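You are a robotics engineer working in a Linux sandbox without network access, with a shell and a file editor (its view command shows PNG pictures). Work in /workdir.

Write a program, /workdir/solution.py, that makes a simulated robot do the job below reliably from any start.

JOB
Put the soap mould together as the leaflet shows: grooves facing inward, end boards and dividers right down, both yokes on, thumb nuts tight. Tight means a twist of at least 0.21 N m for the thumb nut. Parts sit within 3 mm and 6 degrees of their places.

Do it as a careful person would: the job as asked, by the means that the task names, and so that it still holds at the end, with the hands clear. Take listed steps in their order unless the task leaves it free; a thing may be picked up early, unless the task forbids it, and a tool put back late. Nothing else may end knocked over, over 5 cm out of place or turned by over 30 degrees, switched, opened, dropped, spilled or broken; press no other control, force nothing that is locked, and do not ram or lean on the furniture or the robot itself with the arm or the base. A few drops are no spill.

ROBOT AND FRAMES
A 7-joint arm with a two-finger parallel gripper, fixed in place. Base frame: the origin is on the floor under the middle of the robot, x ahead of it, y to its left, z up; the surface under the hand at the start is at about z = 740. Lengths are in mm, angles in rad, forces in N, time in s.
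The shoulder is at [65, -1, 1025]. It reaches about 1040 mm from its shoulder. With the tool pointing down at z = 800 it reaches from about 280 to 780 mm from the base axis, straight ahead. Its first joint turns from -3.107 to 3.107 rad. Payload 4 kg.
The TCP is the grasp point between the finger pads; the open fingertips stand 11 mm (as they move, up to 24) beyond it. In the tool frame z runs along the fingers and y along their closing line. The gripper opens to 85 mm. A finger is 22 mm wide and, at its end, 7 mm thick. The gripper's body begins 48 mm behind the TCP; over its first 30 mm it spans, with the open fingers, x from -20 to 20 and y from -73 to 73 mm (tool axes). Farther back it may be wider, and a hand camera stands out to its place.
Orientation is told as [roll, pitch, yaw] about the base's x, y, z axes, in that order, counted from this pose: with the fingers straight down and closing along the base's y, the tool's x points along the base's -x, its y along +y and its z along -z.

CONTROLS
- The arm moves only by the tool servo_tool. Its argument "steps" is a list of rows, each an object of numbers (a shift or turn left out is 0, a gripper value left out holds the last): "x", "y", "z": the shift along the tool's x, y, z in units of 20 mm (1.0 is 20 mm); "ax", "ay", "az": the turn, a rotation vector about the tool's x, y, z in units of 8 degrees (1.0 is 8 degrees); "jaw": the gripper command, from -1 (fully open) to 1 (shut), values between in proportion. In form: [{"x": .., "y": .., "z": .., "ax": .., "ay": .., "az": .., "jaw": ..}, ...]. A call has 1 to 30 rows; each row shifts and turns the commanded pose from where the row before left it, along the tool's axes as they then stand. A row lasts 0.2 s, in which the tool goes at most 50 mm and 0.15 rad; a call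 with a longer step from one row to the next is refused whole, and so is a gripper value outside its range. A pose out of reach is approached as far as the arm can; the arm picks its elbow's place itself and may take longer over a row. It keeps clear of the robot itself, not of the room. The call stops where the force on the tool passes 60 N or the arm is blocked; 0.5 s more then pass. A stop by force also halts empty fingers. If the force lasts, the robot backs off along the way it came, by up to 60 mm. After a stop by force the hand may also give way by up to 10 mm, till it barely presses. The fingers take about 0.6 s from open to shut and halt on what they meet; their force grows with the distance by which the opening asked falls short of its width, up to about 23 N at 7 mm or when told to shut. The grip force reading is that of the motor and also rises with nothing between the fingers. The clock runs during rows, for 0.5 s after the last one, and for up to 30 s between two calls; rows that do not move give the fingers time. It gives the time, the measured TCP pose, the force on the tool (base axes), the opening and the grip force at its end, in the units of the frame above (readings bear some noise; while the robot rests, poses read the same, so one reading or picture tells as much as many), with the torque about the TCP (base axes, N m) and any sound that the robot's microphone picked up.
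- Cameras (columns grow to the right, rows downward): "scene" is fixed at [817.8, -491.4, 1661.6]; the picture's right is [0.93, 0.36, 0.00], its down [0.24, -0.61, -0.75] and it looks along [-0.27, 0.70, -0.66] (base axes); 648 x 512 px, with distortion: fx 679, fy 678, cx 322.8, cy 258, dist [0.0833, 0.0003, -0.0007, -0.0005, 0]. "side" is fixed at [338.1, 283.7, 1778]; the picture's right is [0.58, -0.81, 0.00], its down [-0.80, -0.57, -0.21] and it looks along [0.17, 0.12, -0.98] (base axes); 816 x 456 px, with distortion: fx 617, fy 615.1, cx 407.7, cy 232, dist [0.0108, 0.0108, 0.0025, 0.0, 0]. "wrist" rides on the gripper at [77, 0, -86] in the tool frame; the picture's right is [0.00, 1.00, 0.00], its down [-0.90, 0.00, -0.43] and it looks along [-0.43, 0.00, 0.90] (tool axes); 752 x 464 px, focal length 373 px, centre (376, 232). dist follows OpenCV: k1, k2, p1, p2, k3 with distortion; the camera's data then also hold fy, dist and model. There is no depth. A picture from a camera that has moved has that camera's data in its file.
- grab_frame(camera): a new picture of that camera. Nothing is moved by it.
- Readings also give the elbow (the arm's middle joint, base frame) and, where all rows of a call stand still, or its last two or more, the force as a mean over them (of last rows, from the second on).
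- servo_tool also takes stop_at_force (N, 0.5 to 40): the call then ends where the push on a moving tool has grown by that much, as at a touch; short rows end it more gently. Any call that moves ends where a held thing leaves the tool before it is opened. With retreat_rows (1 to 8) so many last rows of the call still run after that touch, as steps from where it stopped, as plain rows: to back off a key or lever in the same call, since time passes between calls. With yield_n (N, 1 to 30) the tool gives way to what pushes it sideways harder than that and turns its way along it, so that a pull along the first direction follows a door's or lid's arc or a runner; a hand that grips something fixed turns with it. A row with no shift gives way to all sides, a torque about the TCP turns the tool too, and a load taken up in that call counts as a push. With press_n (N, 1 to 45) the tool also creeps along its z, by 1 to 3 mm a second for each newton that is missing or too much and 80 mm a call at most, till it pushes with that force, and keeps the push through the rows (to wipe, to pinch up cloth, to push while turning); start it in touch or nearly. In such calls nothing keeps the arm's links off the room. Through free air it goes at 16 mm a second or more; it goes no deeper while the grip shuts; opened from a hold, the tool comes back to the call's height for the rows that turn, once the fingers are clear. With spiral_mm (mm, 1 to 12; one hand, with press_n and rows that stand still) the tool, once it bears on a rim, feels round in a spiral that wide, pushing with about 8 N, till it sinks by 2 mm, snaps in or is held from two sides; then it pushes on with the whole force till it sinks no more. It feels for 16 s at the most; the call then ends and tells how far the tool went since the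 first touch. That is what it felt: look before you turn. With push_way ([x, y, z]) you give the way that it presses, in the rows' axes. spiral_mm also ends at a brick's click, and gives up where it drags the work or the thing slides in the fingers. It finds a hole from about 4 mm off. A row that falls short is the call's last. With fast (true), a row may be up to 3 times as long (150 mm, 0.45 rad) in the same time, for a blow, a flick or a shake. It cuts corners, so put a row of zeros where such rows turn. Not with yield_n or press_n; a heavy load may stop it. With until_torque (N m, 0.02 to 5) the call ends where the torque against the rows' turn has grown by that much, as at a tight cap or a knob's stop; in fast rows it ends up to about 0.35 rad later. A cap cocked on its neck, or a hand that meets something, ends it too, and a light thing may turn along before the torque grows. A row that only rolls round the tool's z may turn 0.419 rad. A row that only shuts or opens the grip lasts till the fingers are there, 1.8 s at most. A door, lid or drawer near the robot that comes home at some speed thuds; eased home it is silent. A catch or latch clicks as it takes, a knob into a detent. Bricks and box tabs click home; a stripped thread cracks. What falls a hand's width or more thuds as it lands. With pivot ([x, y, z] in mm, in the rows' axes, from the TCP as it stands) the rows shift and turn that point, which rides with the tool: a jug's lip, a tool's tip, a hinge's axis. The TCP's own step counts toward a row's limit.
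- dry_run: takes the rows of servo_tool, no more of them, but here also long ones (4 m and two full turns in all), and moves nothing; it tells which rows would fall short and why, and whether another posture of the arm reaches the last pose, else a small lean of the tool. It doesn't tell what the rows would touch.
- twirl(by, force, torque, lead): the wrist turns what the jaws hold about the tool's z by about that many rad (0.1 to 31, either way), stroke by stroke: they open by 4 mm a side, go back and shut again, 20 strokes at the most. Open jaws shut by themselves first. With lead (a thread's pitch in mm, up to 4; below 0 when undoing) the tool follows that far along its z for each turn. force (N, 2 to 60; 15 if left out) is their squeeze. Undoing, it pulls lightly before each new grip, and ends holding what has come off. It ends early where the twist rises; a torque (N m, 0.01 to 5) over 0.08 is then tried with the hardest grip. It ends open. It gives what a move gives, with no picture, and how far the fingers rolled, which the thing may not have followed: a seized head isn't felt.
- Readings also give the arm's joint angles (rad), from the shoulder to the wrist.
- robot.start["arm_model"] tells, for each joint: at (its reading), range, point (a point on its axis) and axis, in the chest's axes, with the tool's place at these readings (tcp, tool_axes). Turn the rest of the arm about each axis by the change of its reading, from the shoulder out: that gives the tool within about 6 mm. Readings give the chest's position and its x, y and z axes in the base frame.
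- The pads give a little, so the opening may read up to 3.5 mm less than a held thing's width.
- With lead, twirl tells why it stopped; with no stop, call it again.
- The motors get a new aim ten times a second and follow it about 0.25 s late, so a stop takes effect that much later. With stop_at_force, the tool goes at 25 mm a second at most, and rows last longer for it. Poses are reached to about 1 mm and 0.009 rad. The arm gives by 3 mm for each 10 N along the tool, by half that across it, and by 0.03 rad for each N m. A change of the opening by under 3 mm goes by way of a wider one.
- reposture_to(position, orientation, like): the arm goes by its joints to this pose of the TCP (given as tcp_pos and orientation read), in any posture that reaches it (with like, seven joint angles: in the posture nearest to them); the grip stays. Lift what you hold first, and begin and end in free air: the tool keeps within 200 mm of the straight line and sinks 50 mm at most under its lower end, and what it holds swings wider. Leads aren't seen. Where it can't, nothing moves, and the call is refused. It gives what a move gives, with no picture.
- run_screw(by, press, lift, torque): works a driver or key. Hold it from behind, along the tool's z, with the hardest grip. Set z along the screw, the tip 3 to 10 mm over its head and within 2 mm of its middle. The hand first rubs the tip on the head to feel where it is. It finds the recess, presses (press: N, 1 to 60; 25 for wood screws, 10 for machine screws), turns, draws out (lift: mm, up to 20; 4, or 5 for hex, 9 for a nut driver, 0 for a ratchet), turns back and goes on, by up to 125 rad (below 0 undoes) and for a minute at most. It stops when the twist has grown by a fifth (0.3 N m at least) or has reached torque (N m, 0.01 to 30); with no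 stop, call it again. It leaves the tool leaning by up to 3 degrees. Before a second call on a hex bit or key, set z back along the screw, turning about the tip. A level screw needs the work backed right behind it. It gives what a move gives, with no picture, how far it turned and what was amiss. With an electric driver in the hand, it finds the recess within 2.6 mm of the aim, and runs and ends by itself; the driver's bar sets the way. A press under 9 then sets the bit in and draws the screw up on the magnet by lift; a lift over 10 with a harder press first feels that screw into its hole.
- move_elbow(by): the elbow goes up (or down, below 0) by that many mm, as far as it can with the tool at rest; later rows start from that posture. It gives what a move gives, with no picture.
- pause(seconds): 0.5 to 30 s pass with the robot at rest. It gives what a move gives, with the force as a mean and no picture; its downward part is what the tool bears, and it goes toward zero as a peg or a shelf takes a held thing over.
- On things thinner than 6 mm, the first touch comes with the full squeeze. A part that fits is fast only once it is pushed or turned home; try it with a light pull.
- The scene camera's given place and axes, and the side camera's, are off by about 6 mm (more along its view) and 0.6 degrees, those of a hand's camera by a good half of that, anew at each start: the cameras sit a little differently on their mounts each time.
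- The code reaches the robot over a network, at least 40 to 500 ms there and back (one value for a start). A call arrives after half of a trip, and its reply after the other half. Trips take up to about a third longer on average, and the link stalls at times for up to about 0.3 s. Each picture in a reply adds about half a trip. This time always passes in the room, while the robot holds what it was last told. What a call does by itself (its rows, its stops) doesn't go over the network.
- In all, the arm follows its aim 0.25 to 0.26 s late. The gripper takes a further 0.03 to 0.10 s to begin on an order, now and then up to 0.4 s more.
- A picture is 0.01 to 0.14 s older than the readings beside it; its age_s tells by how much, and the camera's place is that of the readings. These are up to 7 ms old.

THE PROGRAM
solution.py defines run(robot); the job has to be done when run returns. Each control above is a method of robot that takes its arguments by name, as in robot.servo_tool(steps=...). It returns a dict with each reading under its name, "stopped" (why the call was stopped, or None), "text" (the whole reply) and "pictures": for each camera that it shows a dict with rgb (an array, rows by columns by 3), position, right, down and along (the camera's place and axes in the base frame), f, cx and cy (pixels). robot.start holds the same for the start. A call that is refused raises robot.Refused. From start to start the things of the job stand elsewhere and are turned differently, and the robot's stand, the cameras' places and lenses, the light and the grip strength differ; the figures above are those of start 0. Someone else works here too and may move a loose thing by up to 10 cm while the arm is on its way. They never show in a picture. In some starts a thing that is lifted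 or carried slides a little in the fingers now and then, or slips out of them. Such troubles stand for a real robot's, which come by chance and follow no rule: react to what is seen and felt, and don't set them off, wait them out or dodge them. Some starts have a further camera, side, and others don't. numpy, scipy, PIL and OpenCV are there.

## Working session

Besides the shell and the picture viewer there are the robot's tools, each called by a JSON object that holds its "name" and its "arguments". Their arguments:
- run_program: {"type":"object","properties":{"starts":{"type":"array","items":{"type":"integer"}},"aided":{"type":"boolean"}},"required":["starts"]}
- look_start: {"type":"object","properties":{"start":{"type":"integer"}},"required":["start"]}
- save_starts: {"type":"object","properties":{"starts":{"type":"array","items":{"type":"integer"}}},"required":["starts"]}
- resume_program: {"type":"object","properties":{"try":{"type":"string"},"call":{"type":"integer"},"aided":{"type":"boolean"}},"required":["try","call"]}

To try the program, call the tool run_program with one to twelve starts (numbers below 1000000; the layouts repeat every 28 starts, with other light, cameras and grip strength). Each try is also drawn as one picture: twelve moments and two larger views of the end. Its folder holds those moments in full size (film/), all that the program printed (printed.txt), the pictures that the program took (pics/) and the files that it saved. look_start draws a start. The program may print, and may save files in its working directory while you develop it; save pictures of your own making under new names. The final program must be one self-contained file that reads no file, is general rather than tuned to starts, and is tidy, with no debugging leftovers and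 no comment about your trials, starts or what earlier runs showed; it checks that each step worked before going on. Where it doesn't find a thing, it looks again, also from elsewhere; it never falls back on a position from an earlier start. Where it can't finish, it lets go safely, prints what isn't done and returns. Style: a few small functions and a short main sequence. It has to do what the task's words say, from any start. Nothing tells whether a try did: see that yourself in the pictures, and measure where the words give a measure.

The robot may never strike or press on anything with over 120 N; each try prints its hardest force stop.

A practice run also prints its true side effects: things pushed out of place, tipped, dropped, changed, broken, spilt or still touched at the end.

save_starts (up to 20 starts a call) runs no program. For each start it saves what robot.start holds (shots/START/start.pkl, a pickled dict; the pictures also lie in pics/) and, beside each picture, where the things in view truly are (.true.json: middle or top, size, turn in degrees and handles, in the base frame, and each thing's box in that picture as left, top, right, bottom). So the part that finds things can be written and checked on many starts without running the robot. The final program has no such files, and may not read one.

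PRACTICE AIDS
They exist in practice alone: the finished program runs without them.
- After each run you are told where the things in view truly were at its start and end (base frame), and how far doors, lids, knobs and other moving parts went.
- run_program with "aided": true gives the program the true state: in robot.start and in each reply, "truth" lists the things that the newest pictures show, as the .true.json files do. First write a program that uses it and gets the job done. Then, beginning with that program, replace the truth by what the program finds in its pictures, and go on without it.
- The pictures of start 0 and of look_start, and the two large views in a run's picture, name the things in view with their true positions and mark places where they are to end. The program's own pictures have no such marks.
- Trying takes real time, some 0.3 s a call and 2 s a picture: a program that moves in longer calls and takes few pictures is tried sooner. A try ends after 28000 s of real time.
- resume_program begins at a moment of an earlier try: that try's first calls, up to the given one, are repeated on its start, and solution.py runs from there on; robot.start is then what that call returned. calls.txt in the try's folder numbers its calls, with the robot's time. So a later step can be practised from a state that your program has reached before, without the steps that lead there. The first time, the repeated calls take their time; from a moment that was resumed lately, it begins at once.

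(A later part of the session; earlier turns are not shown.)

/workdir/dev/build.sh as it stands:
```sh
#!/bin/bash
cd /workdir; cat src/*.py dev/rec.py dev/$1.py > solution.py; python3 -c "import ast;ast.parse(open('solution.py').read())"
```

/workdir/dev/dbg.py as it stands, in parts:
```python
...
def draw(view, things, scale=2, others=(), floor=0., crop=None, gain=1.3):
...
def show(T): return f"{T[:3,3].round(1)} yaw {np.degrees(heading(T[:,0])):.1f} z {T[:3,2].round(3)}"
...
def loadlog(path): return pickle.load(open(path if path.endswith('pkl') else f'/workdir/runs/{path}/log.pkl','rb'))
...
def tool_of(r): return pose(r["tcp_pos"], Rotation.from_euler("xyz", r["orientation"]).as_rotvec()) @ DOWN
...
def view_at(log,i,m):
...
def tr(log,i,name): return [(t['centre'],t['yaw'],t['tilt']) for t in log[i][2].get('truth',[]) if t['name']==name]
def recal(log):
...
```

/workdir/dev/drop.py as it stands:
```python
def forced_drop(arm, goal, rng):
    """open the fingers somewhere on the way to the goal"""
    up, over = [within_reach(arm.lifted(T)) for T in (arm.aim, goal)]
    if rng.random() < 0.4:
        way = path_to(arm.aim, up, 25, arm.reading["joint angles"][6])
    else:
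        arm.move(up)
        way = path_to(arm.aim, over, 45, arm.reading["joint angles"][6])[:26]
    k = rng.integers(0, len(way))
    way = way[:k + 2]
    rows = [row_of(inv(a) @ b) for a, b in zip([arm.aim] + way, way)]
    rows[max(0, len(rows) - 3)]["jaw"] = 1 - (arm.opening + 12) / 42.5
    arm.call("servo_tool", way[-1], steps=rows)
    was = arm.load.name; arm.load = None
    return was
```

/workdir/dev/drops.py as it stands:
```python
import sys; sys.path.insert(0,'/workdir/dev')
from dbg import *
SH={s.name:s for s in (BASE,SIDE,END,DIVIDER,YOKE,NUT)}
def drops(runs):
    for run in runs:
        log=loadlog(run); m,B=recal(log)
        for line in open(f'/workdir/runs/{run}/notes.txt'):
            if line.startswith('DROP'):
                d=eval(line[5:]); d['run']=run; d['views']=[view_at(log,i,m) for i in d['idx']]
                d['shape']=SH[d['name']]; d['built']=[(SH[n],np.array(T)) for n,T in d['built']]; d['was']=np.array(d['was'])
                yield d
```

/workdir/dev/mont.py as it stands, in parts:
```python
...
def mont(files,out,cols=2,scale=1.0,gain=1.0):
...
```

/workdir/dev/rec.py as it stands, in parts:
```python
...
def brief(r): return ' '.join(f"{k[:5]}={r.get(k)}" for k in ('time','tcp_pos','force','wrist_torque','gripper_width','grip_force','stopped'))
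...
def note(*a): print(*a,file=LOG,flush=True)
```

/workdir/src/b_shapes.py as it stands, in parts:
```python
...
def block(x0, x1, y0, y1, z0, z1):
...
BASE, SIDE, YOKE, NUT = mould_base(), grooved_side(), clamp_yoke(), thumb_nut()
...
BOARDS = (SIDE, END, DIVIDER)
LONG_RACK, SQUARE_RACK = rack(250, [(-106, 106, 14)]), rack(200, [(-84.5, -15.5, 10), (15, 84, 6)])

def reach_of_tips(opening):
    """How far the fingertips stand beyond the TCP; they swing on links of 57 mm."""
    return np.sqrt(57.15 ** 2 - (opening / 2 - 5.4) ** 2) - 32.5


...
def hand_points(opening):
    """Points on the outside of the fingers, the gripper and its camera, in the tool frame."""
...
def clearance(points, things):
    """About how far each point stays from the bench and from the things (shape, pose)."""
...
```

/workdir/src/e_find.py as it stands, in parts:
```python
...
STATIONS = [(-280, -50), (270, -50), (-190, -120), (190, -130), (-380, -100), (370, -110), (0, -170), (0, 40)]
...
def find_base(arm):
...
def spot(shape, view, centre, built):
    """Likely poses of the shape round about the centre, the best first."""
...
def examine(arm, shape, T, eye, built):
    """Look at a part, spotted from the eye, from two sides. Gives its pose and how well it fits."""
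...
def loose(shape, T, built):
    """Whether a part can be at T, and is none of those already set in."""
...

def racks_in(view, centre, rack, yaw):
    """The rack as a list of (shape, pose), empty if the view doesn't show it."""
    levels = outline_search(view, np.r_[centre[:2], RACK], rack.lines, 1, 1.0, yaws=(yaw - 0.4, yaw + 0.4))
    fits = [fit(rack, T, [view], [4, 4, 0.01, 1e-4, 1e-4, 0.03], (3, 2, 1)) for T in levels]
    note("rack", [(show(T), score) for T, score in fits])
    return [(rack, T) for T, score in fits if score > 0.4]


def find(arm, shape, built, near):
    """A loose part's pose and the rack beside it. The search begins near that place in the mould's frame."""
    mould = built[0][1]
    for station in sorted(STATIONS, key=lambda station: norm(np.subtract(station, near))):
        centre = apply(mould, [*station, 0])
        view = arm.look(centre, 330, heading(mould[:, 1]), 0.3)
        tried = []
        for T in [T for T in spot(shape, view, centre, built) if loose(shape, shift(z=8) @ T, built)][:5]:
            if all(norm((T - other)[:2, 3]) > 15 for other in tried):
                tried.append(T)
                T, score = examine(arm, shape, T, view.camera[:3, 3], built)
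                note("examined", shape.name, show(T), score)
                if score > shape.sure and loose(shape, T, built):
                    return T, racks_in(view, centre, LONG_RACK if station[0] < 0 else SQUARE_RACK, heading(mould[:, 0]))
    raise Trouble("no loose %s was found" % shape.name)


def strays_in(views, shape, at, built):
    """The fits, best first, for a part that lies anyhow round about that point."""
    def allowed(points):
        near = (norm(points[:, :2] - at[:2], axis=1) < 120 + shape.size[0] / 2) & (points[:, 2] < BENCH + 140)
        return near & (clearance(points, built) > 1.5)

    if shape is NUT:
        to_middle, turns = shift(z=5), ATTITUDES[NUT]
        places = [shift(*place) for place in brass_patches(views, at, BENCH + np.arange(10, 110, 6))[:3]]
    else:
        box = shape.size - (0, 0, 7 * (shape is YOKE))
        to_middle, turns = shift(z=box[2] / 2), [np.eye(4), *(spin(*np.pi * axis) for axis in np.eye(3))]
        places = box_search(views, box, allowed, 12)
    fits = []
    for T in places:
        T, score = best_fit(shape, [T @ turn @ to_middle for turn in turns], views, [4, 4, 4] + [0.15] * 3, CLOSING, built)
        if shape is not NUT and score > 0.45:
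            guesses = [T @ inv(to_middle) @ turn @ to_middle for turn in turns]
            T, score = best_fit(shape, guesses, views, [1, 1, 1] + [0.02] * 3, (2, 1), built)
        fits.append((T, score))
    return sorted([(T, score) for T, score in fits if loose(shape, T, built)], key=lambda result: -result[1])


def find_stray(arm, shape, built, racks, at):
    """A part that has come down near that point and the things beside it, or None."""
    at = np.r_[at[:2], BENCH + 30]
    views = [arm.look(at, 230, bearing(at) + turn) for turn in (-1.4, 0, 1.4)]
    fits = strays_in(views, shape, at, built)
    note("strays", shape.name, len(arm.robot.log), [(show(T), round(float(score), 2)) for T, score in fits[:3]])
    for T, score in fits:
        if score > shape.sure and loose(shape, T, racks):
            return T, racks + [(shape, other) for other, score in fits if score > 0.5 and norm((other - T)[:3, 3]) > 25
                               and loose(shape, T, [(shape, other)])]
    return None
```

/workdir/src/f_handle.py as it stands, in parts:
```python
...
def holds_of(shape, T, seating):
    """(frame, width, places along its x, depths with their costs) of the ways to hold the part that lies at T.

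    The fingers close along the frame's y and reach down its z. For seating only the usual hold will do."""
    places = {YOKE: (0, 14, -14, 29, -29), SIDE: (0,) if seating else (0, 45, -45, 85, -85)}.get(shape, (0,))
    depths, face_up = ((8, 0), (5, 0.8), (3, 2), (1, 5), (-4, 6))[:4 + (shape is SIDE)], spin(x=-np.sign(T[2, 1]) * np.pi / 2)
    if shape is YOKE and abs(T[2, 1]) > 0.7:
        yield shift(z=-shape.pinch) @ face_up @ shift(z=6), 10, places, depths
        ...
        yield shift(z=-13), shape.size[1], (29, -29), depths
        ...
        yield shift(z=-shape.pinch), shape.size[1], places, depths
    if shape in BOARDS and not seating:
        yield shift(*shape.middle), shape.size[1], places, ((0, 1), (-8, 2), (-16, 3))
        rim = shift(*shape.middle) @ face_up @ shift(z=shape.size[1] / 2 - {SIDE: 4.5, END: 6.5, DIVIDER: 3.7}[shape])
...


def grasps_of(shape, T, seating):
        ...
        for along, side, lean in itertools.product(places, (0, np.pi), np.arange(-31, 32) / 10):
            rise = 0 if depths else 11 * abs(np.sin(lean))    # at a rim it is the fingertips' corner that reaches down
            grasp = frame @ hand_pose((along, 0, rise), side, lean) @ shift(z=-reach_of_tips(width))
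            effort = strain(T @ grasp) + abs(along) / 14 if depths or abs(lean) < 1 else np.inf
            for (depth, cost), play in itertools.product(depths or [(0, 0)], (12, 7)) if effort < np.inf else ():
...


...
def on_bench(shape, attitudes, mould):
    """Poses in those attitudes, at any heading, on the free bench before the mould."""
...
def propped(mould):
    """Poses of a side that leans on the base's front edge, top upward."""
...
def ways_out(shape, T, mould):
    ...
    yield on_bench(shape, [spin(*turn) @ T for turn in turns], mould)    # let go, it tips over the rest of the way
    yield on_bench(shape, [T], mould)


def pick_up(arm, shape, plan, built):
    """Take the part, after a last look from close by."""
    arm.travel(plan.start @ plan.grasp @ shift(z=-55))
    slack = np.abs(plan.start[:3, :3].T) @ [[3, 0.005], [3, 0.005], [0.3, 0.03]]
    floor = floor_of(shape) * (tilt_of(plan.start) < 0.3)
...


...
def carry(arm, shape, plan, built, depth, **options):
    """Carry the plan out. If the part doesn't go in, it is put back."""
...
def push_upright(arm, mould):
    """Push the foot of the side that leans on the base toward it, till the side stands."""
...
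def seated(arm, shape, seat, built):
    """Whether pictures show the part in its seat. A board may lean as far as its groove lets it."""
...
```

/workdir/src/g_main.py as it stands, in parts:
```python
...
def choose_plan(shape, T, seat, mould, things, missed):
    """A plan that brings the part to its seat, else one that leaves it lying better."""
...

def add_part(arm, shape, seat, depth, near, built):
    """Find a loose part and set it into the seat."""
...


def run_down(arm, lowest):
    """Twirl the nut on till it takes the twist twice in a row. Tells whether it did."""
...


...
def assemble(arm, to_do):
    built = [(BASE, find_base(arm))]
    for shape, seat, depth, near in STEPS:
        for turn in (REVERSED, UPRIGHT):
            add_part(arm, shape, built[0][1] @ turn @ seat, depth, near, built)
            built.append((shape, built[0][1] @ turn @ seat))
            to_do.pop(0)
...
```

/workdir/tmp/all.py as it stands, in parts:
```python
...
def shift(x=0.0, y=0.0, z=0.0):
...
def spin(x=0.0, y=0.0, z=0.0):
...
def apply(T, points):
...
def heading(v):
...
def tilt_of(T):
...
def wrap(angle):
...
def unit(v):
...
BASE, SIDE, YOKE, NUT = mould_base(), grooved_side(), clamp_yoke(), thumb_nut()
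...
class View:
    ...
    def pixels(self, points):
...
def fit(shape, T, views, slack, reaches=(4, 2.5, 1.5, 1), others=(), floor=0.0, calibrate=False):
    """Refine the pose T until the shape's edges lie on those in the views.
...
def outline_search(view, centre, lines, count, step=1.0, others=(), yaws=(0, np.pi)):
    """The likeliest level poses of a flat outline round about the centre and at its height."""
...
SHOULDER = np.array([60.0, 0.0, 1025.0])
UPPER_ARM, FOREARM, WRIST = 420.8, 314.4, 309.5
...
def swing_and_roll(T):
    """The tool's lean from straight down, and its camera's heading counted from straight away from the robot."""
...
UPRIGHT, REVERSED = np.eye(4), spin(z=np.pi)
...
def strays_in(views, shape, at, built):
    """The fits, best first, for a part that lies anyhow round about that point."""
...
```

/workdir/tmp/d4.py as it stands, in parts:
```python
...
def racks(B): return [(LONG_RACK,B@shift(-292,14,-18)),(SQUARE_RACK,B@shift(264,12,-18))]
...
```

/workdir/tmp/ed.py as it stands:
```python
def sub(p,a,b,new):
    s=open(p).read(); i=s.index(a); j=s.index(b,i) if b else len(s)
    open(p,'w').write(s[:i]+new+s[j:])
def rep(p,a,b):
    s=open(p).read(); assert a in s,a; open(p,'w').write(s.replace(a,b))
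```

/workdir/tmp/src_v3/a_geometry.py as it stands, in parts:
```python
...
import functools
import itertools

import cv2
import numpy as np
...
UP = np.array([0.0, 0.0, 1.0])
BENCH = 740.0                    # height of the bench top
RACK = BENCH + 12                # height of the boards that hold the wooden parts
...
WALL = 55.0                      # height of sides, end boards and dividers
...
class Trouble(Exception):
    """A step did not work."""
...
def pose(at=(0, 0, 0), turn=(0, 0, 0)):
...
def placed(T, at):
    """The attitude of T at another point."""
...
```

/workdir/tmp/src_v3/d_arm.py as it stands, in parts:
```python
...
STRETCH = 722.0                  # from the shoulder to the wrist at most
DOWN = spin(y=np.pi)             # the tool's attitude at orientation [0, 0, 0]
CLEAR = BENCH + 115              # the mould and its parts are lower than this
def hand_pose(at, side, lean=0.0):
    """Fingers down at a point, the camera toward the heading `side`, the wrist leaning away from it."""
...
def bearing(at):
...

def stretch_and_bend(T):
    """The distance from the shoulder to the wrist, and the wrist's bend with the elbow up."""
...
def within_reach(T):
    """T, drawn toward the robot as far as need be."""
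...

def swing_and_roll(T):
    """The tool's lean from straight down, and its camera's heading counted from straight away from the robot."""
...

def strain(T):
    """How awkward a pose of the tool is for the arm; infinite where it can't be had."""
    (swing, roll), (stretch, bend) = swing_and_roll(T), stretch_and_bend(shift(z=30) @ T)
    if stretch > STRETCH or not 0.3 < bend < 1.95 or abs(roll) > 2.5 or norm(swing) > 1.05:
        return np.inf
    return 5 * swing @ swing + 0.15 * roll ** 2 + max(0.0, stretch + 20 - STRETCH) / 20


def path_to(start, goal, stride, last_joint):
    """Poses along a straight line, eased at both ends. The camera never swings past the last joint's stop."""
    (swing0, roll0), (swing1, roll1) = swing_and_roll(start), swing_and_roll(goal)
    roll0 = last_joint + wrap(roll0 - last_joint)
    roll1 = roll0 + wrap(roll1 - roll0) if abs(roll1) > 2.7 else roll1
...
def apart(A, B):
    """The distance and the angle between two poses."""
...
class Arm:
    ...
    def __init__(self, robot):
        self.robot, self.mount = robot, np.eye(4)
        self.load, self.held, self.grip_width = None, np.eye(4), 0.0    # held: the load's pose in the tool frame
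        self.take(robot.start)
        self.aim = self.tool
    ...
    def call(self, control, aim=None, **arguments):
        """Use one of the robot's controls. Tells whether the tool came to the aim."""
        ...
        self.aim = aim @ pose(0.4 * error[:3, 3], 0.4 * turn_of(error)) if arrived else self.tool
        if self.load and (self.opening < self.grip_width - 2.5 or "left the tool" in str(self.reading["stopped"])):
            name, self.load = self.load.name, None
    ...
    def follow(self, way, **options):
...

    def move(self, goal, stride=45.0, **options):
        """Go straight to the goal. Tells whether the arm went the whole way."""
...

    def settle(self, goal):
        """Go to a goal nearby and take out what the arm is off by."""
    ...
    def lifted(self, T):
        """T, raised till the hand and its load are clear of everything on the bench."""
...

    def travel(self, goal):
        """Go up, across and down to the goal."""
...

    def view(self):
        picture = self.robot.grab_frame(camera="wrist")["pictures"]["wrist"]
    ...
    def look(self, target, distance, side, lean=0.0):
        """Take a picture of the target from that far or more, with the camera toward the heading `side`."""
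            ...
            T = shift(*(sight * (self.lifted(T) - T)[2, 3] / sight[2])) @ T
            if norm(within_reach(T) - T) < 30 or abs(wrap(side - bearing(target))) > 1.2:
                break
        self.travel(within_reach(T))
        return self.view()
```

View /workdir/tmp/rooms.png

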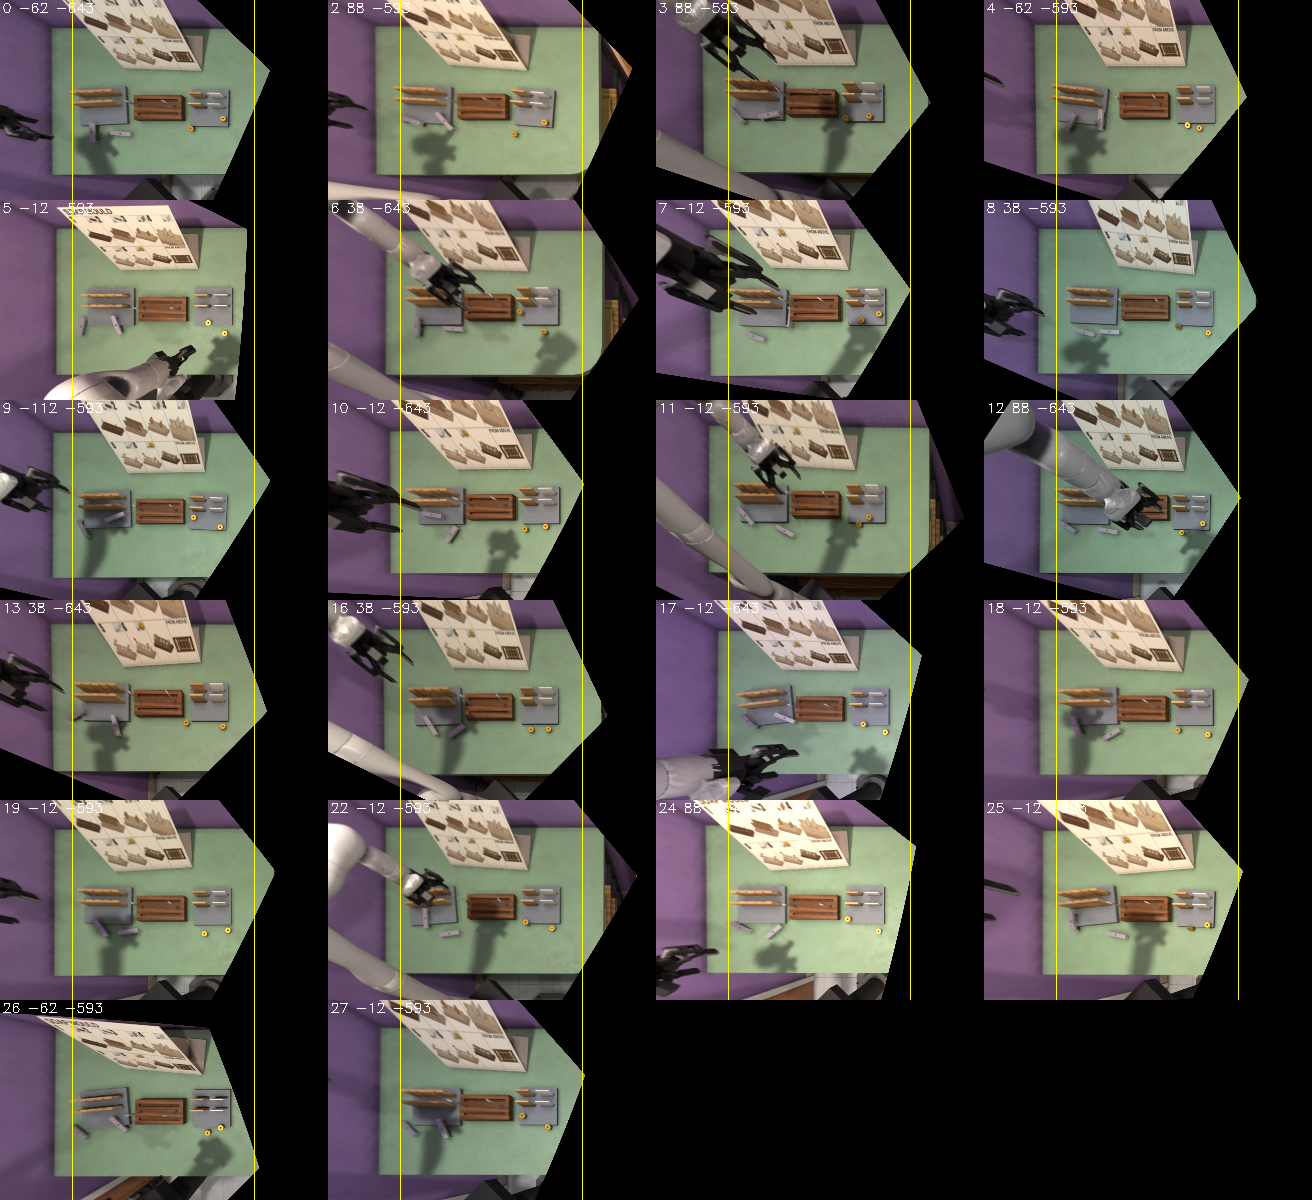

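```bash
cd /workdir && cat > tmp/q4.py <<'EOF'
import sys; sys.path.insert(0,'dev')
from dbg import *
def joints_for(T):
    wrist = T[:3, 3] - WRIST * T[:3, 2] - SHOULDER
    elbow = np.arccos(np.clip((wrist @ wrist - UPPER_ARM ** 2 - FOREARM ** 2) / (2 * UPPER_ARM * FOREARM), -1, 1))
    pitch = np.arccos(unit(wrist)[2]) - np.arctan2(FOREARM * np.sin(elbow), UPPER_ARM + FOREARM * np.cos(elbow))
    hand = spin(y=-pitch - elbow) @ spin(z=-heading(wrist)) @ T
    return np.array([heading(wrist), pitch, 0, elbow, -heading(hand[:, 2]), tilt_of(hand), heading(hand[2])])
for run,lo,hi in (('021_start14',385,434),):
    log=loadlog(run); last=None
    for i in range(lo,hi):
        n,k,r=log[i]
        if 'tcp_pos' not in r: continue
        j=np.array(r['joint angles'])
        if last is None or np.abs(j-last).max()>0.15: print(i,n[:6],len(k.get('steps',[])),r['tcp_pos'],j,joints_for(tool_of(r)),swing_and_roll(tool_of(r))[1].round(2))
        last=j
for run in ('021_start13','019_start6','019_start2'):
    log=loadlog(run); D=np.array([np.array(r['joint angles'])-joints_for(tool_of(r)) for n,k,r in log if 'tcp_pos' in r]); J=np.array([joints_for(tool_of(r)) for n,k,r in log if 'tcp_pos' in r])
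    print(run,np.abs(wrap(D)).max(0),J.min(0),J.max(0),sum(n=='move_elbow' for n,k,r in log))
EOF
python3 tmp/q4.py
```

```text
385 servo_ 7 [344.1, -572.5, 954.7] [-1.31  0.96 -0.66  0.76 -2.61 -1.54  2.3 ] [-1.11  0.88  0.    0.78  0.01  1.47 -0.61] -0.61
387 servo_ 11 [343.7, -572.5, 899.2] [-1.3   0.98 -0.55  0.87 -2.69 -1.4   1.52] [-1.11  0.92  0.    0.88  0.    1.35 -1.4 ] -1.4
389 servo_ 15 [344.3, -572.8, 900.0] [-1.38  1.03 -0.81  0.86 -2.47 -1.45  2.82] [-1.11  0.92  0.    0.88 -0.    1.34 -0.  ] -0.0
390 move_e 0 [344.8, -573.2, 900.0] [-1.27  0.96 -0.43  0.87 -2.79 -1.37  2.97] [-1.11  0.92  0.    0.88 -0.    1.34  0.  ] -0.0
392 servo_ 15 [343.9, -572.9, 899.5] [-1.46  1.38 -1.79  0.87 -1.58 -1.86  3.06] [-1.11  0.91  0.    0.9  -0.    1.33  0.46] 0.45
398 servo_ 16 [336.9, -618.8, 867.3] [-1.43  1.38 -1.66  0.77 -1.55 -1.75  1.8 ] [-1.12  1.01  0.    0.8   0.07  1.29 -0.9 ] -0.85
399 move_e 0 [337.1, -618.5, 867.9] [-1.23  1.03 -0.33  0.79 -2.77 -1.31  2.11] [-1.12  1.01  0.    0.8   0.07  1.29 -0.9 ] -0.85
407 servo_ 6 [335.6, -622.3, 878.0] [-1.27  1.05 -0.46  0.76 -2.66 -1.35  2.09] [-1.12  1.    0.    0.77  0.07  1.31 -0.88] -0.84
408 servo_ 15 [369.3, -314.3, 877.3] [-1.38  0.64 -0.87  1.84 -2.5  -0.89  2.66] [-0.8   0.46  0.    1.86 -0.01  0.74  0.11] 0.1
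409 move_e 0 [369.0, -314.1, 877.0] [-1.1   0.5  -0.43  1.86 -2.83 -0.76  2.96] [-0.79  0.46  0.    1.87  0.    0.73  0.1 ] 0.1
410 servo_ 6 [368.0, -314.6, 797.5] [-1.19  0.7  -0.56  1.94 -2.5  -0.6   2.68] [-0.8   0.61  0.    1.95 -0.03  0.49  0.14] 0.11
420 servo_ 6 [365.1, -311.0, 866.0] [-1.35  0.62 -0.81  1.88 -2.52 -0.82  2.68] [-0.8   0.47  0.    1.9  -0.01  0.69  0.12] 0.11
421 servo_ 17 [364.0, -312.3, 899.2] [-1.15  0.52 -0.51  1.76 -2.83 -0.94  1.46] [-0.8   0.46  0.    1.77  0.    0.91 -1.4 ] -1.4
423 servo_ 15 [365.6, -311.8, 899.0] [-1.37  0.64 -0.89  1.75 -2.57 -1.03  2.62] [-0.8   0.46  0.    1.77 -0.    0.91  0.  ] 0.0
424 move_e 0 [365.8, -311.9, 899.2] [-1.13  0.52 -0.49  1.76 -2.85 -0.94  2.87] [-0.8   0.46  0.    1.77 -0.    0.91  0.  ] 0.0
426 servo_ 15 [365.9, -310.5, 898.9] [-1.42  1.5  -2.07  1.75 -1.74 -2.05  3.06] [-0.79  0.46  0.    1.77 -0.    0.91  1.11] 1.11
433 servo_ 13 [380.1, -278.5, 886.3] [-1.21  1.36 -1.81  1.81 -1.74 -2.05  3.06] [-0.49  0.49  0.    1.83  0.39  0.91  0.77] 1.25
021_start13 [0.44 0.12 0.87 0.02 3.   1.1  2.97] [-1.43  0.34  0.    0.26 -0.75  0.26 -3.09] [-0.09  1.27  0.    2.11  3.02  1.73  3.12] 1
019_start6 [0.37 0.11 0.85 0.02 0.7  0.16 0.43] [-1.36  0.42  0.    0.38 -0.31  0.48 -3.13] [-0.11  1.25  0.    1.64  0.35  1.6   3.01] 0
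019_start2 [0.67 0.37 1.09 0.02 1.73 0.82 1.43] [-1.34 -0.03  0.    0.39 -1.93  0.45 -2.96] [0.13 1.21 0.   2.12 0.61 1.68 3.  ] 3
```

```bash
cd /workdir && cat > tmp/q5.py <<'EOF'
import sys; sys.path.insert(0,'dev')
from dbg import *
log=loadlog('021_start14'); m,B=recal(log)
ims=[]
for end in (74,110,137,173):
    idx=[i for i in range(end-8,end) if log[i][0]=='grab_frame'][-3:]
    V=[view_at(log,i,m) for i in idx]; built=[(BASE,B)]
    print(tr(log,idx[-1],'grooved side'))
    F=strays_in(V,SIDE,V[1].tool[:3,3],built+[(SIDE,B@shift(0,36,47)@REVERSED)]); T=F[0][0]
    tm=shift(z=27.5)
    for turn in [np.eye(4), *(spin(*np.pi * axis) for axis in np.eye(3))]:
        T2,s=fit(SIDE,T@inv(tm)@turn@tm,V,[1,1,1,.02,.02,.02],(2,1),built); print(end,show(T2),T2[:3,1].round(2),round(s,3))
    ims+= [draw(v,[(SIDE,T)],1,crop=(420,260)) for v in V[:1]]+[cv2.getRectSubPix(np.clip(v.rgb[...,::-1]*1.3,0,255).astype(np.uint8),(420,260),tuple(v.pixels(apply(T,SIDE.middle)))) for v in V[:2]]
mont(ims,'tmp/q5.png',3)
EOF
python3 tmp/q5.py
```

```text
[([433.0, -301.0, 756.0], -137.0, 96), ([508.0, -453.0, 790.0], 45.0, 0)]
74 [ 414.5 -281.6  760.1] yaw 43.4 z [-0.69  0.72  0.11] [-0.02  0.13 -0.99] 0.787
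74 [ 452.3 -321.   754. ] yaw 43.4 z [ 0.69 -0.72 -0.11] [ 0.02 -0.13  0.99] 0.363
74 [ 452.4 -321.   754. ] yaw -136.6 z [ 0.69 -0.72 -0.11] [-0.02  0.13 -0.99] 0.749
74 [ 414.5 -281.6  760.1] yaw -136.6 z [-0.69  0.72  0.11] [ 0.02 -0.13  0.99] 0.347
[([430.0, -375.0, 767.0], 45.0, 180), ([508.0, -453.0, 790.0], 45.0, 0)]
110 [ 430.6 -375.2  741.7] yaw 45.2 z [ 0.  0. -1.] [ 0.71 -0.7   0.  ] 0.679
110 [ 430.4 -375.2  796.7] yaw 45.2 z [-0. -0.  1.] [-0.71  0.7  -0.  ] 0.38
110 [ 430.5 -375.3  796.7] yaw -134.8 z [-0. -0.  1.] [ 0.71 -0.7   0.  ] 0.593
110 [ 430.6 -375.2  741.7] yaw -134.8 z [ 0.  0. -1.] [-0.71  0.7  -0.  ] 0.396
[([387.0, -326.0, 746.0], 60.0, 90), ([508.0, -453.0, 790.0], 45.0, 0)]
137 [ 363.8 -312.9  747.1] yaw 60.4 z [-0.87  0.49 -0.  ] [ 0.  0. -1.] 0.81
137 [ 411.6 -340.1  747.2] yaw 60.4 z [ 0.87 -0.49  0.  ] [-0. -0.  1.] 0.314
137 [ 411.6 -340.1  747.2] yaw -119.6 z [ 0.87 -0.49  0.  ] [ 0.  0. -1.] 0.754
137 [ 363.7 -312.9  747.1] yaw -119.6 z [-0.87  0.49 -0.  ] [-0. -0.  1.] 0.293
[([429.0, -376.0, 768.0], -135.0, 0), ([508.0, -453.0, 790.0], 45.0, 0)]
173 [ 430.1 -375.8  796.4] yaw -134.8 z [-0. -0.  1.] [ 0.71 -0.7  -0.  ] 0.733
173 [ 430.1 -375.7  741.4] yaw -134.8 z [ 0.  0. -1.] [-0.71  0.7  -0.  ] 0.385
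173 [ 430.3 -375.6  741.5] yaw 45.2 z [ 0.  0. -1.] [ 0.71 -0.7  -0.  ] 0.671
173 [ 429.9 -375.8  796.4] yaw 45.2 z [-0. -0.  1.] [-0.71  0.7  -0.  ] 0.356
```

View /workdir/tmp/q5.png

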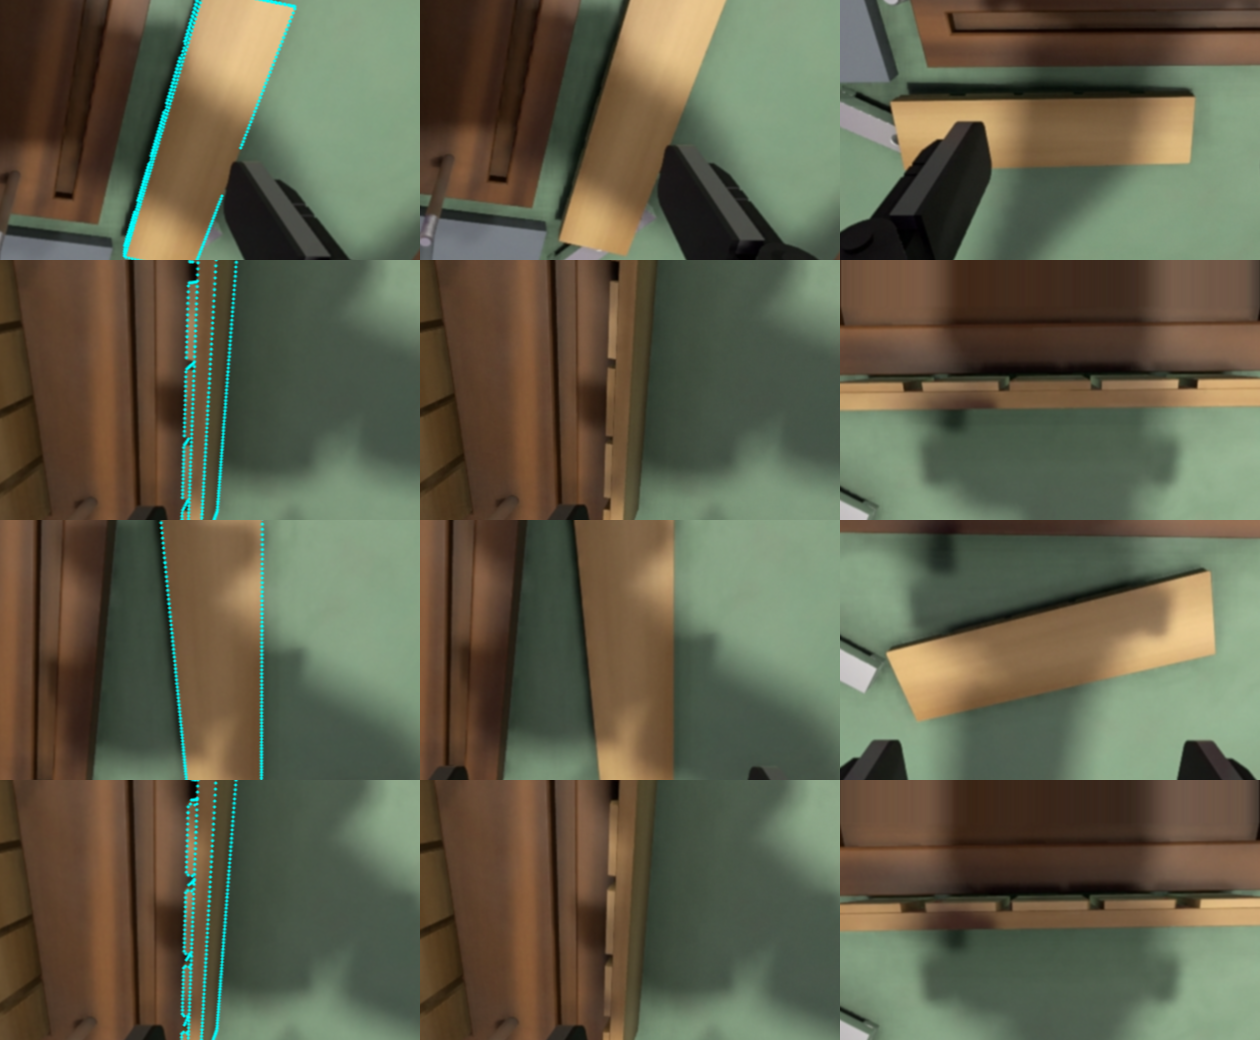

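```bash
cd /workdir && rm -rf tmp/src_v4 && cp -r src tmp/src_v4 && python3 - <<'EOF'
import sys; sys.path.insert(0,'/workdir/tmp')
from ed import *
A='/workdir/src/d_arm.py'
sub(A,'def stretch_and_bend(T):','def swing_and_roll(T):','''def wrist_of(T):
    """From the shoulder to the wrist."""
    return T[:3, 3] - WRIST * T[:3, 2] - SHOULDER


def joints_for(T):
    """The joint angles at a pose of the tool in the arm's usual posture, with the elbow up."""
    wrist = wrist_of(T)
    elbow = np.arccos(np.clip((wrist @ wrist - UPPER_ARM ** 2 - FOREARM ** 2) / (2 * UPPER_ARM * FOREARM), -1, 1))
    pitch = np.arccos(unit(wrist)[2]) - np.arctan2(FOREARM * np.sin(elbow), UPPER_ARM + FOREARM * np.cos(elbow))
    hand = spin(y=-pitch - elbow) @ spin(z=-heading(wrist)) @ T
    return np.array([heading(wrist), pitch, 0, elbow, -heading(hand[:, 2]), tilt_of(hand), heading(hand[2])])


''')
sub(A,'def strain(T):','def path_to(','''def strain(T):
    """How awkward a pose of the tool, and the way up from it, is for the arm; infinite where it can't be had."""
    (swing, roll), stretch = swing_and_roll(T), norm(wrist_of(T) + 30 * UP)
    if stretch > STRETCH or abs(roll) > 2.5 or norm(swing) > 1.05:
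        return np.inf
    for elbow, twist, bend, last in (joints_for(shift(z=up) @ T)[3:] for up in (0, 100)):
        if elbow > 2.35 or abs(twist) > 1.5 or not 0.35 < bend < 1.95 or abs(last) > 2.7:
            return np.inf
    return 5 * swing @ swing + 0.15 * roll ** 2 + max(0.0, stretch + 20 - STRETCH) / 20


''')
rep(A,'''        self.robot, self.mount = robot, np.eye(4)
        self.load, self.held, self.grip_width = None, np.eye(4), 0.0    # held: the load's pose in the tool frame
''','''        self.robot, self.mount, self.room = robot, np.eye(4), []
        self.load, self.grip_width = None, 0.0
        self.held, self.left = np.eye(4), np.eye(4)    # the load in the tool frame, and where it last was in the room
''')
rep(A,'''        if self.load and (self.opening <''','''        self.left = self.tool @ self.held if self.load else self.left
        if self.load and (self.opening <''')
sub(A,'    def move(self, goal','    def settle(','''    def move(self, goal, stride=40.0, high=False, **options):
        """Go straight to the goal; with `high`, over all things. Tells whether the arm went the whole way."""
        way = path_to(self.aim, goal, stride, self.reading["joint angles"][6]) + [goal]
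        way = [self.lifted(T) for T in way] if high else way
        return all(self.follow(way[first:first + 30], **options) for first in range(0, len(way), 30))

''')
sub(A,'    def travel(self, goal):','    def view(self):','''    def drawn_in(self, T):
        """T, drawn toward the robot till it is within reach and the hand is clear of the room's walls."""
        while norm((T[:3, 3] - SHOULDER)[:2]) > 300 and (
                norm(wrist_of(T)) > STRETCH or clearance(apply(T, hand_points(85)), self.room).min() < 0):
            T = shift(*(3 * unit((SHOULDER - T[:3, 3]) * [1, 1, 0]))) @ T
        return T

    def unwind(self):
        """Get back to the usual posture if the elbow has drifted or the wrist has flipped. Only in free air."""
        if self.reading["joint angles"][5] < 0 or abs(self.reading["joint angles"][4]) > 2.2:
            T = hand_pose(apply(spin(z=bearing(self.tool[:3, 3])), [450, 0, CLEAR + 170]), bearing(self.tool[:3, 3]))
            self.move(placed(self.aim, T[:3, 3]))
            self.call("reposture_to", T, position=T[:3, 3].tolist(), like=joints_for(T).tolist(),
                      orientation=Rotation.from_matrix((T @ inv(DOWN))[:3, :3]).as_euler("xyz").tolist())
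        elif abs(self.reading["joint angles"][2]) > 0.7:
            self.call("move_elbow", by=300)

    def go(self, goal, high=False):
        """Move through free air, with a second go if the arm falls short."""
        if np.greater(apart(self.aim, goal), (1.5, 0.02)).any() and not self.move(goal, high=high):
            if high and not self.reading["stopped"]:
                self.unwind()
            if self.reading["stopped"] or not (self.move(goal, 25, high) or apart(self.tool, goal)[0] < 30):
                raise Trouble("the arm did not get where it was sent (%s)" % self.reading["stopped"])

    def travel(self, goal):
        """Go up, across and down to the goal."""
        self.go(self.drawn_in(self.lifted(self.aim)))
        self.go(self.drawn_in(self.lifted(goal)), high=True)
        self.unwind()
        self.go(self.drawn_in(self.lifted(goal)), high=True)
        self.go(goal)

''')
rep(A,'norm(within_reach(T) - T)','norm(self.drawn_in(T) - T)')
rep(A,'self.travel(within_reach(T))','self.travel(self.drawn_in(T))')
B='/workdir/src/b_shapes.py'
rep(B,'''

def reach_of_tips''','''
# What the hand keeps out of, in the mould's frame: the wall at the bench's end and the leaflet that leans behind.
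ROOM = types.SimpleNamespace(solids=[block(-2000, -565, -2000, 2000, -100, 2000),
                                     (np.array([(0, -0.9, 0.43), UP]), np.array([-195, 250]))])


def reach_of_tips''')
rep('/workdir/src/a_geometry.py','import itertools\n','import itertools\nimport types\n')
E='/workdir/src/e_find.py'
sub(E,'def find(arm, shape','def strays_in(','''def search(arm, shape, built, station):
    """A loose part that the view of this station shows and the rack beside it, or None."""
    mould = built[0][1]
    centre, tried = apply(mould, [*station, 0]), []
    view = arm.look(centre, 330, heading(mould[:, 1]), 0.3)
    for T in [T for T in spot(shape, view, centre, built) if loose(shape, shift(z=8) @ T, built)][:5]:
        if all(norm((T - other)[:2, 3]) > 15 for other in tried):
            tried.append(T)
            T, score = examine(arm, shape, T, view.camera[:3, 3], built)
            note("examined", shape.name, show(T), score)
            if score > shape.sure and loose(shape, T, built):
                return T, racks_in(view, centre, mould)
    return None


''')
sub(E,'def racks_in(','def search(','''def racks_in(view, centre, mould):
    """The rack on that side of the mould as a list of (shape, pose), empty if the view doesn't show it."""
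    rack, yaw = LONG_RACK if apply(inv(mould), centre)[0] < 0 else SQUARE_RACK, heading(mould[:, 0])
    levels = outline_search(view, np.r_[centre[:2], RACK], rack.lines, 1, 1.0, yaws=(yaw - 0.4, yaw + 0.4))
    fits = [fit(rack, T, [view], [4, 4, 0.01, 1e-4, 1e-4, 0.03], (3, 2, 1)) for T in levels]
    note("rack", [(show(T), score) for T, score in fits])
    return [(rack, T) for T, score in fits if score > 0.4]


''')
sub(E,'def find_stray(',None,'''def search_stray(arm, shape, built, racks, last):
    """A part that has come down anyhow near the pose that it last had and the things beside it, or None."""
    at = np.r_[last[:2, 3], BENCH + 30]
    views = [arm.look(at, 230, bearing(at) + turn) for turn in (-1.4, 0, 1.4)]
    fits = strays_in(views, shape, at, built)
    note("strays", shape.name, len(arm.robot.log), [(show(T), round(float(score), 2)) for T, score in fits[:3]])
    for T, score in fits:
        if score > shape.sure and loose(shape, T, racks):
            if shape is SIDE and T[2, 1] < -0.7 and T[:3, 0] @ last[:3, 0] < 0:    # its back doesn't show which edge is up
                T = T @ shift(z=-WALL) @ spin(y=np.pi)
            return T, [(shape, other) for other, score in fits if score > 0.5 and norm((other - T)[:3, 3]) > 25
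                       and loose(shape, T, [(shape, other)])]
    return None


def find(arm, shape, built, racks, near, last):
    """A loose part's pose and the things beside it. Racks that are seen are added to the list of them.

    The search begins where the hand last had a part, if it did, then near that place in the mould's frame."""
    mould, stations = built[0][1], sorted(STATIONS, key=lambda station: norm(np.subtract(station, near)))
    found = last is not None and search_stray(arm, shape, built, list(racks.items()), last)
    for station in stations:
        found = found or search(arm, shape, built, station)
    for station in stations:
        found = found or search_stray(arm, shape, built, list(racks.items()), mould @ shift(*station))
    if not found:
        raise Trouble("no loose %s was found" % shape.name)
    racks.update((other, T) for other, T in found[1] if other is not shape)
    return found[0], list(racks.items()) + [thing for thing in found[1] if thing[0] is shape]


''')
F='/workdir/src/f_handle.py'
rep(F,'''    if shape in BOARDS and not seating:
''','''    if shape is NUT and T[2, 2] < -0.7:
        yield spin(x=np.pi) @ shift(z=1.5), shape.size[1], places, None
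    if shape in BOARDS and not seating:
''')
sub(F,"            rise = 0 if depths","            effort =",'''            corner = 0 if depths else 11 * np.sin(lean)    # at a rim it is the fingertips' corner that reaches down
            rise = abs(corner) * (1 - abs(corner) / 11)
            grasp = frame @ hand_pose((along, 0, rise), side, lean) @ shift(corner, 0, -reach_of_tips(width))
''')
rep(F,'''    arm.travel(plan.start @ plan.grasp @ shift(z=-55))
''','''    arm.left = plan.start
    arm.travel(plan.start @ plan.grasp @ shift(z=-55))
''')
rep(F,'''    yield on_bench(shape, [T], mould)
''','''    way = np.argmin(np.abs(T[2, [2, 0]])) * -2 + 2    # moved as it lies, it is laid so that the hand can lean sideways
    yield [goal for goal in on_bench(shape, [T], mould) if abs(goal[:3, way] @ mould[:3, 0]) > 0.7 or shape is SIDE]
''')
G='/workdir/src/g_main.py'
sub(G,'def add_part(','def run_down(','''def add_part(arm, shape, seat, depth, near, built, racks):
    """Find a loose part and set it into the seat."""
    mould, missed = built[0][1], []
    for attempt in range(12):
        T, beside = find(arm, shape, built, racks, near, arm.left if attempt else None)
        plan = choose_plan(shape, T, seat, mould, built + beside + arm.room, missed)
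        note("  plan", plan.grasp[:3, 3], plan.grasp[:3, 2], plan.width, show(inv(mould) @ plan.goal), len(arm.robot.log))
        try:
            if apart(plan.goal, seat)[0] < 1:
                carry(arm, shape, plan, built, depth, on_stud=shape in (YOKE, NUT))
            else:
                carry(arm, shape, plan, built, 20, nudge=50)
                if shape is SIDE and any(np.allclose(plan.goal, T) for T in propped(mould)):
                    push_upright(arm, mould)
        except Trouble as trouble:
            print("Trying again:", trouble)
            note("TROUBLE", trouble, len(arm.robot.log), brief(arm.reading))
            missed.append(plan.start @ plan.grasp)
        if norm((arm.left - seat)[:2, 3]) < 30 and seated(arm, shape, seat, built):
            return
    raise Trouble("the %s could not be set in" % shape.name)


''')
rep(G,'''    built = [(BASE, find_base(arm))]
''','''    mould = find_base(arm)
    built, racks, arm.room = [(BASE, mould)], {}, [(ROOM, mould)]
''')
rep(G,'''built[0][1] @ turn @ seat, depth, near, built)''','''mould @ turn @ seat, depth, near, built, racks)''')
rep(G,'''built.append((shape, built[0][1] @ turn @ seat))''','''built.append((shape, mould @ turn @ seat))''')
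rep('/workdir/dev/drop.py','within_reach(','arm.drawn_in(')
EOF
cat > tmp/q6.py <<'EOF'
import sys; sys.path.insert(0,'dev')
from dbg import *
B=pose((446,-463,770),(0,0,np.radians(-135)))
for lean in (0.5,-0.9):
  for side in (0,np.pi):
    c=11*np.sin(lean); g=hand_pose((0,0,abs(c)*(1-abs(c)/11)),side,lean)@shift(c,0,0)
    print(lean,side,apply(g,[[11,0,0],[-11,0,0]]))
EOF
python3 tmp/q6.py
```

```text
0.5 0 [[14.28 -0.   10.55]
 [-5.03  0.    0.  ]]
0.5 3.141592653589793 [[-14.28   0.    10.55]
 [  5.03  -0.     0.  ]]
-0.9 0 [[  1.48  -0.     0.  ]
 [-12.19   0.    17.23]]
-0.9 3.141592653589793 [[-1.48  0.    0.  ]
 [12.19 -0.   17.23]]
```

```bash
cd /workdir && python3 - <<'EOF'
import sys; sys.path.insert(0,'/workdir/tmp')
from ed import *
E='/workdir/src/e_find.py'
sub(E,'def search_stray(','def find(arm','''def search_stray(arm, shape, built, racks, last, closer=True):
    """A part that has come down anyhow near the pose that it last had and the things beside it, or None."""
    at = np.r_[apply(last, shape.middle)[:2], BENCH + 30]
    views = [arm.look(at, 230, bearing(at) + turn) for turn in (-1.4, 0, 1.4)]
    fits = strays_in(views, shape, at, built)
    note("strays", shape.name, len(arm.robot.log), [(show(T), round(float(score), 2)) for T, score in fits[:3]])
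    for T, score in [(T, score) for T, score in fits if score > shape.sure - 0.1 and loose(shape, T, racks)][:1]:
        if shape is SIDE and T[2, 1] < -0.7 and T[:3, 0] @ last[:3, 0] < 0:    # its back doesn't tell which edge is up
            T = T @ shift(z=-WALL) @ spin(y=np.pi)
        if closer and (score < shape.sure or norm((apply(T, shape.middle) - at)[:2]) > 80):
            return search_stray(arm, shape, built, racks, T, closer=False)
        if score > shape.sure:
            return T, [(shape, other) for other, score in fits if score > 0.5 and norm((other - T)[:3, 3]) > 25
                       and loose(shape, T, [(shape, other)])]
    return None


''')
EOF
dev/build.sh x3; python3 tmp/d4.py
```

```text
0 end board 0.7 tilt 1 0 12.7 0.1 8.0 12 [-0.    0.    9.63] -1.0 -1.0 [64.1  0.  55. ] yaw -90.0 z [ 0. -0.  1.]
1 end board 0.82 tilt 96 95 13.7 0.5 55.0 12 [ -1.87  19.49 -27.5 ] -0.99 -0.99 [ -27.3 -161.2  -19.4] yaw -86.3 z [-0.99 -0.04 -0.1 ]
2 divider 0.65 tilt 1 0 14.3 0.1 4.0 12 [-0.    0.   -1.45] -1.0 -1.0 [21.5 -0.  55. ] yaw -90.0 z [-0.  0.  1.]
3 divider 0.6 tilt 4 0 15.5 0.1 4.0 12 [ 0.   -0.   -1.45] -1.0 -1.0 [21.5 -0.  55. ] yaw 90.0 z [ 0. -0.  1.]
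4 grooved side 0.75 tilt 0 0 19.4 0.1 12.0 12 [ 0.   -0.   -3.35] -1.0 -1.0 [  0. -36.  47.] yaw -0.0 z [ 0. -0.  1.]
5 grooved side 0.77 tilt 0 0 20.2 0.1 12.0 12 [ 0.   -0.   -3.35] -1.0 -1.0 [ -0. -36.  47.] yaw 0.0 z [-0. -0.  1.]
6 end board 0.71 tilt 1 0 8.4 0.3 67.0 12 [ -0.    16.85 -19.33] -0.79 -0.78 [  -0.  -160.    23.3] yaw -90.0 z [-0. -0.  1.]
7 end board 0.73 tilt 90 90 10.1 0.3 55.0 12 [  2.87  20.05 -27.5 ] -1.0 -1.0 [  26.6 -166.8  -17.4] yaw 75.7 z [ 0.97 -0.25  0.  ]
8 divider 0.85 tilt 92 90 10.2 0.3 67.0 12 [  0.    18.04 -29.5 ] -0.96 -0.96 [ -24.5 -147.6  -28.7] yaw -116.9 z [-0.89  0.45 -0.03]
9 divider 0.78 tilt 0 0 8.1 0.0 4.0 12 [-0.    0.   -1.45] -1.0 -1.0 [21.5  0.  55. ] yaw -90.0 z [0. 0. 1.]
10 end board 0.77 tilt 93 93 12.9 0.6 8.0 7 [23.41 -0.   -4.76] -0.54 -0.7 [   0.  -160.    24.6] yaw 0.0 z [0. 0. 1.]
11 end board 0.79 tilt 90 90 11.9 0.3 55.0 12 [ 10.47 -18.68 -27.5 ] -1.0 -1.0 [ -27.4 -162.7   -3.1] yaw 95.6 z [-0.99 -0.1   0.  ]
12 divider 0.81 tilt 0 0 13.2 0.6 4.0 12 [-6.44  0.   -2.76] -0.92 -0.92 [  -0.  -160.    24.6] yaw 30.0 z [ 0. -0.  1.]
13 divider 0.92 tilt 90 90 13.6 0.5 67.0 12 [ -0.    17.41 -26.21] -0.98 -0.98 [  17.7 -181.   -28. ] yaw 40.1 z [ 0.65 -0.76  0.01]
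14 end board 0.86 tilt 0 0 13.0 0.2 8.0 7 [ 3.9  -0.   12.24] -0.98 -0.98 [64.1  0.  55. ] yaw 90.0 z [-0.  0.  1.]
15 none
16 divider 0.9 tilt 104 105 13.3 0.3 67.0 12 [  0.    18.76 -32.12] -0.94 -0.94 [  17.8 -179.8  -29.1] yaw 42.2 z [ 0.65 -0.72 -0.24]
0 1 2.4 55.0 12 [-52.6   24.04 -27.5 ] -0.76 -0.57 [ -0.  -61.5  11.1] yaw 180.0 z [-0.    0.74  0.67]
0 -1 2.3 55.0 12 [-52.6  -24.04 -27.5 ] -0.76 -0.57 [ -0.  -61.5  11.1] yaw 0.0 z [-0.    0.74  0.67]
1 1 2.3 55.0 12 [-52.6   24.04 -27.5 ] -0.76 -0.57 [ -0.  -61.5  11.1] yaw 180.0 z [-0.    0.74  0.67]
1 -1 2.3 55.0 12 [-52.6  -24.04 -27.5 ] -0.76 -0.57 [ -0.  -61.5  11.1] yaw 0.0 z [-0.    0.74  0.67]
2 1 1.7 55.0 12 [  0.   21.7 -27.5] -1.0 -1.0 [   9.7 -134.3  -25.4] yaw 159.3 z [0.35 0.94 0.  ]
2 -1 1.6 55.0 12 [  0.  -21.7 -27.5] -1.0 -1.0 [  -9.7 -185.7  -25.4] yaw 159.3 z [-0.35 -0.94  0.  ]
3 1 2.1 55.0 12 [ 52.6   24.04 -27.5 ] -0.76 -0.57 [  0.  -61.5  11.1] yaw 180.0 z [0.   0.74 0.67]
3 -1 2.1 55.0 12 [ 52.6  -24.04 -27.5 ] -0.76 -0.57 [  0.  -61.5  11.1] yaw 0.0 z [0.   0.74 0.67]
```

```bash
cd /workdir && python3 - <<'EOF'
import sys; sys.path.insert(0,'/workdir/tmp')
from ed import *
A='/workdir/src/d_arm.py'
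sub(A,'    for elbow, twist, bend, last in','def path_to(','''    cost = 5 * swing @ swing + 0.15 * roll ** 2 + max(0.0, stretch + 20 - STRETCH) / 20
    for elbow, twist, bend, last in (joints_for(shift(z=up) @ T)[3:] for up in (0, 100)):
        backward = abs(twist) > 1.5 or bend < 0.3    # the wrist is straight or bent the other way
        if elbow > 2.35 or bend > 1.95 or abs(roll if backward else last) > 2.7 - backward:
            return np.inf
        cost += 1.5 * backward
    return cost


''')
sub(A,'    def unwind(self):','    def go(self','''    def unwind(self):
        """Get back to the usual posture if the elbow has drifted or the wrist has flipped. Only in free air."""
        if abs(self.reading["joint angles"][2]) > 0.7:
            self.call("move_elbow", by=300)
        if abs(self.reading["joint angles"][4]) > 2.2:
            T = spin(z=bearing(self.tool[:3, 3])) @ hand_pose((450, 0, CLEAR + 170), 0)
            self.move(placed(self.aim, T[:3, 3]))
            self.call("reposture_to", T, position=T[:3, 3].tolist(), like=joints_for(T).tolist(),
                      orientation=Rotation.from_matrix((T @ inv(DOWN))[:3, :3]).as_euler("xyz").tolist())

''')
EOF
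cat > tmp/d5.py <<'EOF'
import sys; sys.path.insert(0,'dev')
from drops import *
D=list(drops(['020_start30','020_start33','020_start38','020_start41']))
d=D[15]; shape=d['shape']; built=d['built']; c=np.array(d['truth']['centre'],float); V=d['views']; B=built[0][1]
print(c,d['truth'],apply(inv(B),c),d['was'][:3,3])
import dbg
g=strays_in.__globals__; g['loose']=lambda *a:True
for T,s in strays_in(V,shape,d['was'][:3,3],built)[:5]:
    dep=-clearance(apply(T,shape.points),built); print(show(T),round(s,2),norm(apply(T,shape.middle)-c).round(1),dep.max(),np.mean(dep>-1))
mont([draw(v,[],1) for v in V],'tmp/q5.png',2,0.8)
EOF
python3 tmp/d5.py; dev/build.sh x3
```

```text
[ 511. -401.  825.] {'centre': [511.0, -401.0, 825.0], 'yaw': -46.0, 'tilt': 43} [-40.54   2.1   53.61] [ 526.54 -383.36  909.89]
[ 540.3 -428.7  849. ] yaw -136.6 z [ 0.71  0.69 -0.13] 0.63 55.2 2.585816201476291 0.06818181818181818
[ 523.1 -445.7  852.3] yaw -138.0 z [ 0.71  0.7  -0.06] 0.61 70.6 -0.4352987393525609 0.02556818181818182
[ 517.1 -451.6  850.3] yaw 43.5 z [ 0.71  0.69 -0.12] 0.6 76.6 1.280308348450717 0.048295454545454544
[ 516.7 -452.   850. ] yaw -136.9 z [ 0.71  0.69 -0.11] 0.59 76.7 1.729834638445368 0.0625
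[ 520.3 -438.8  807.5] yaw -50.7 z [0.71 0.7  0.01] 0.58 60.8 3.920835012049338 0.3721590909090909
```

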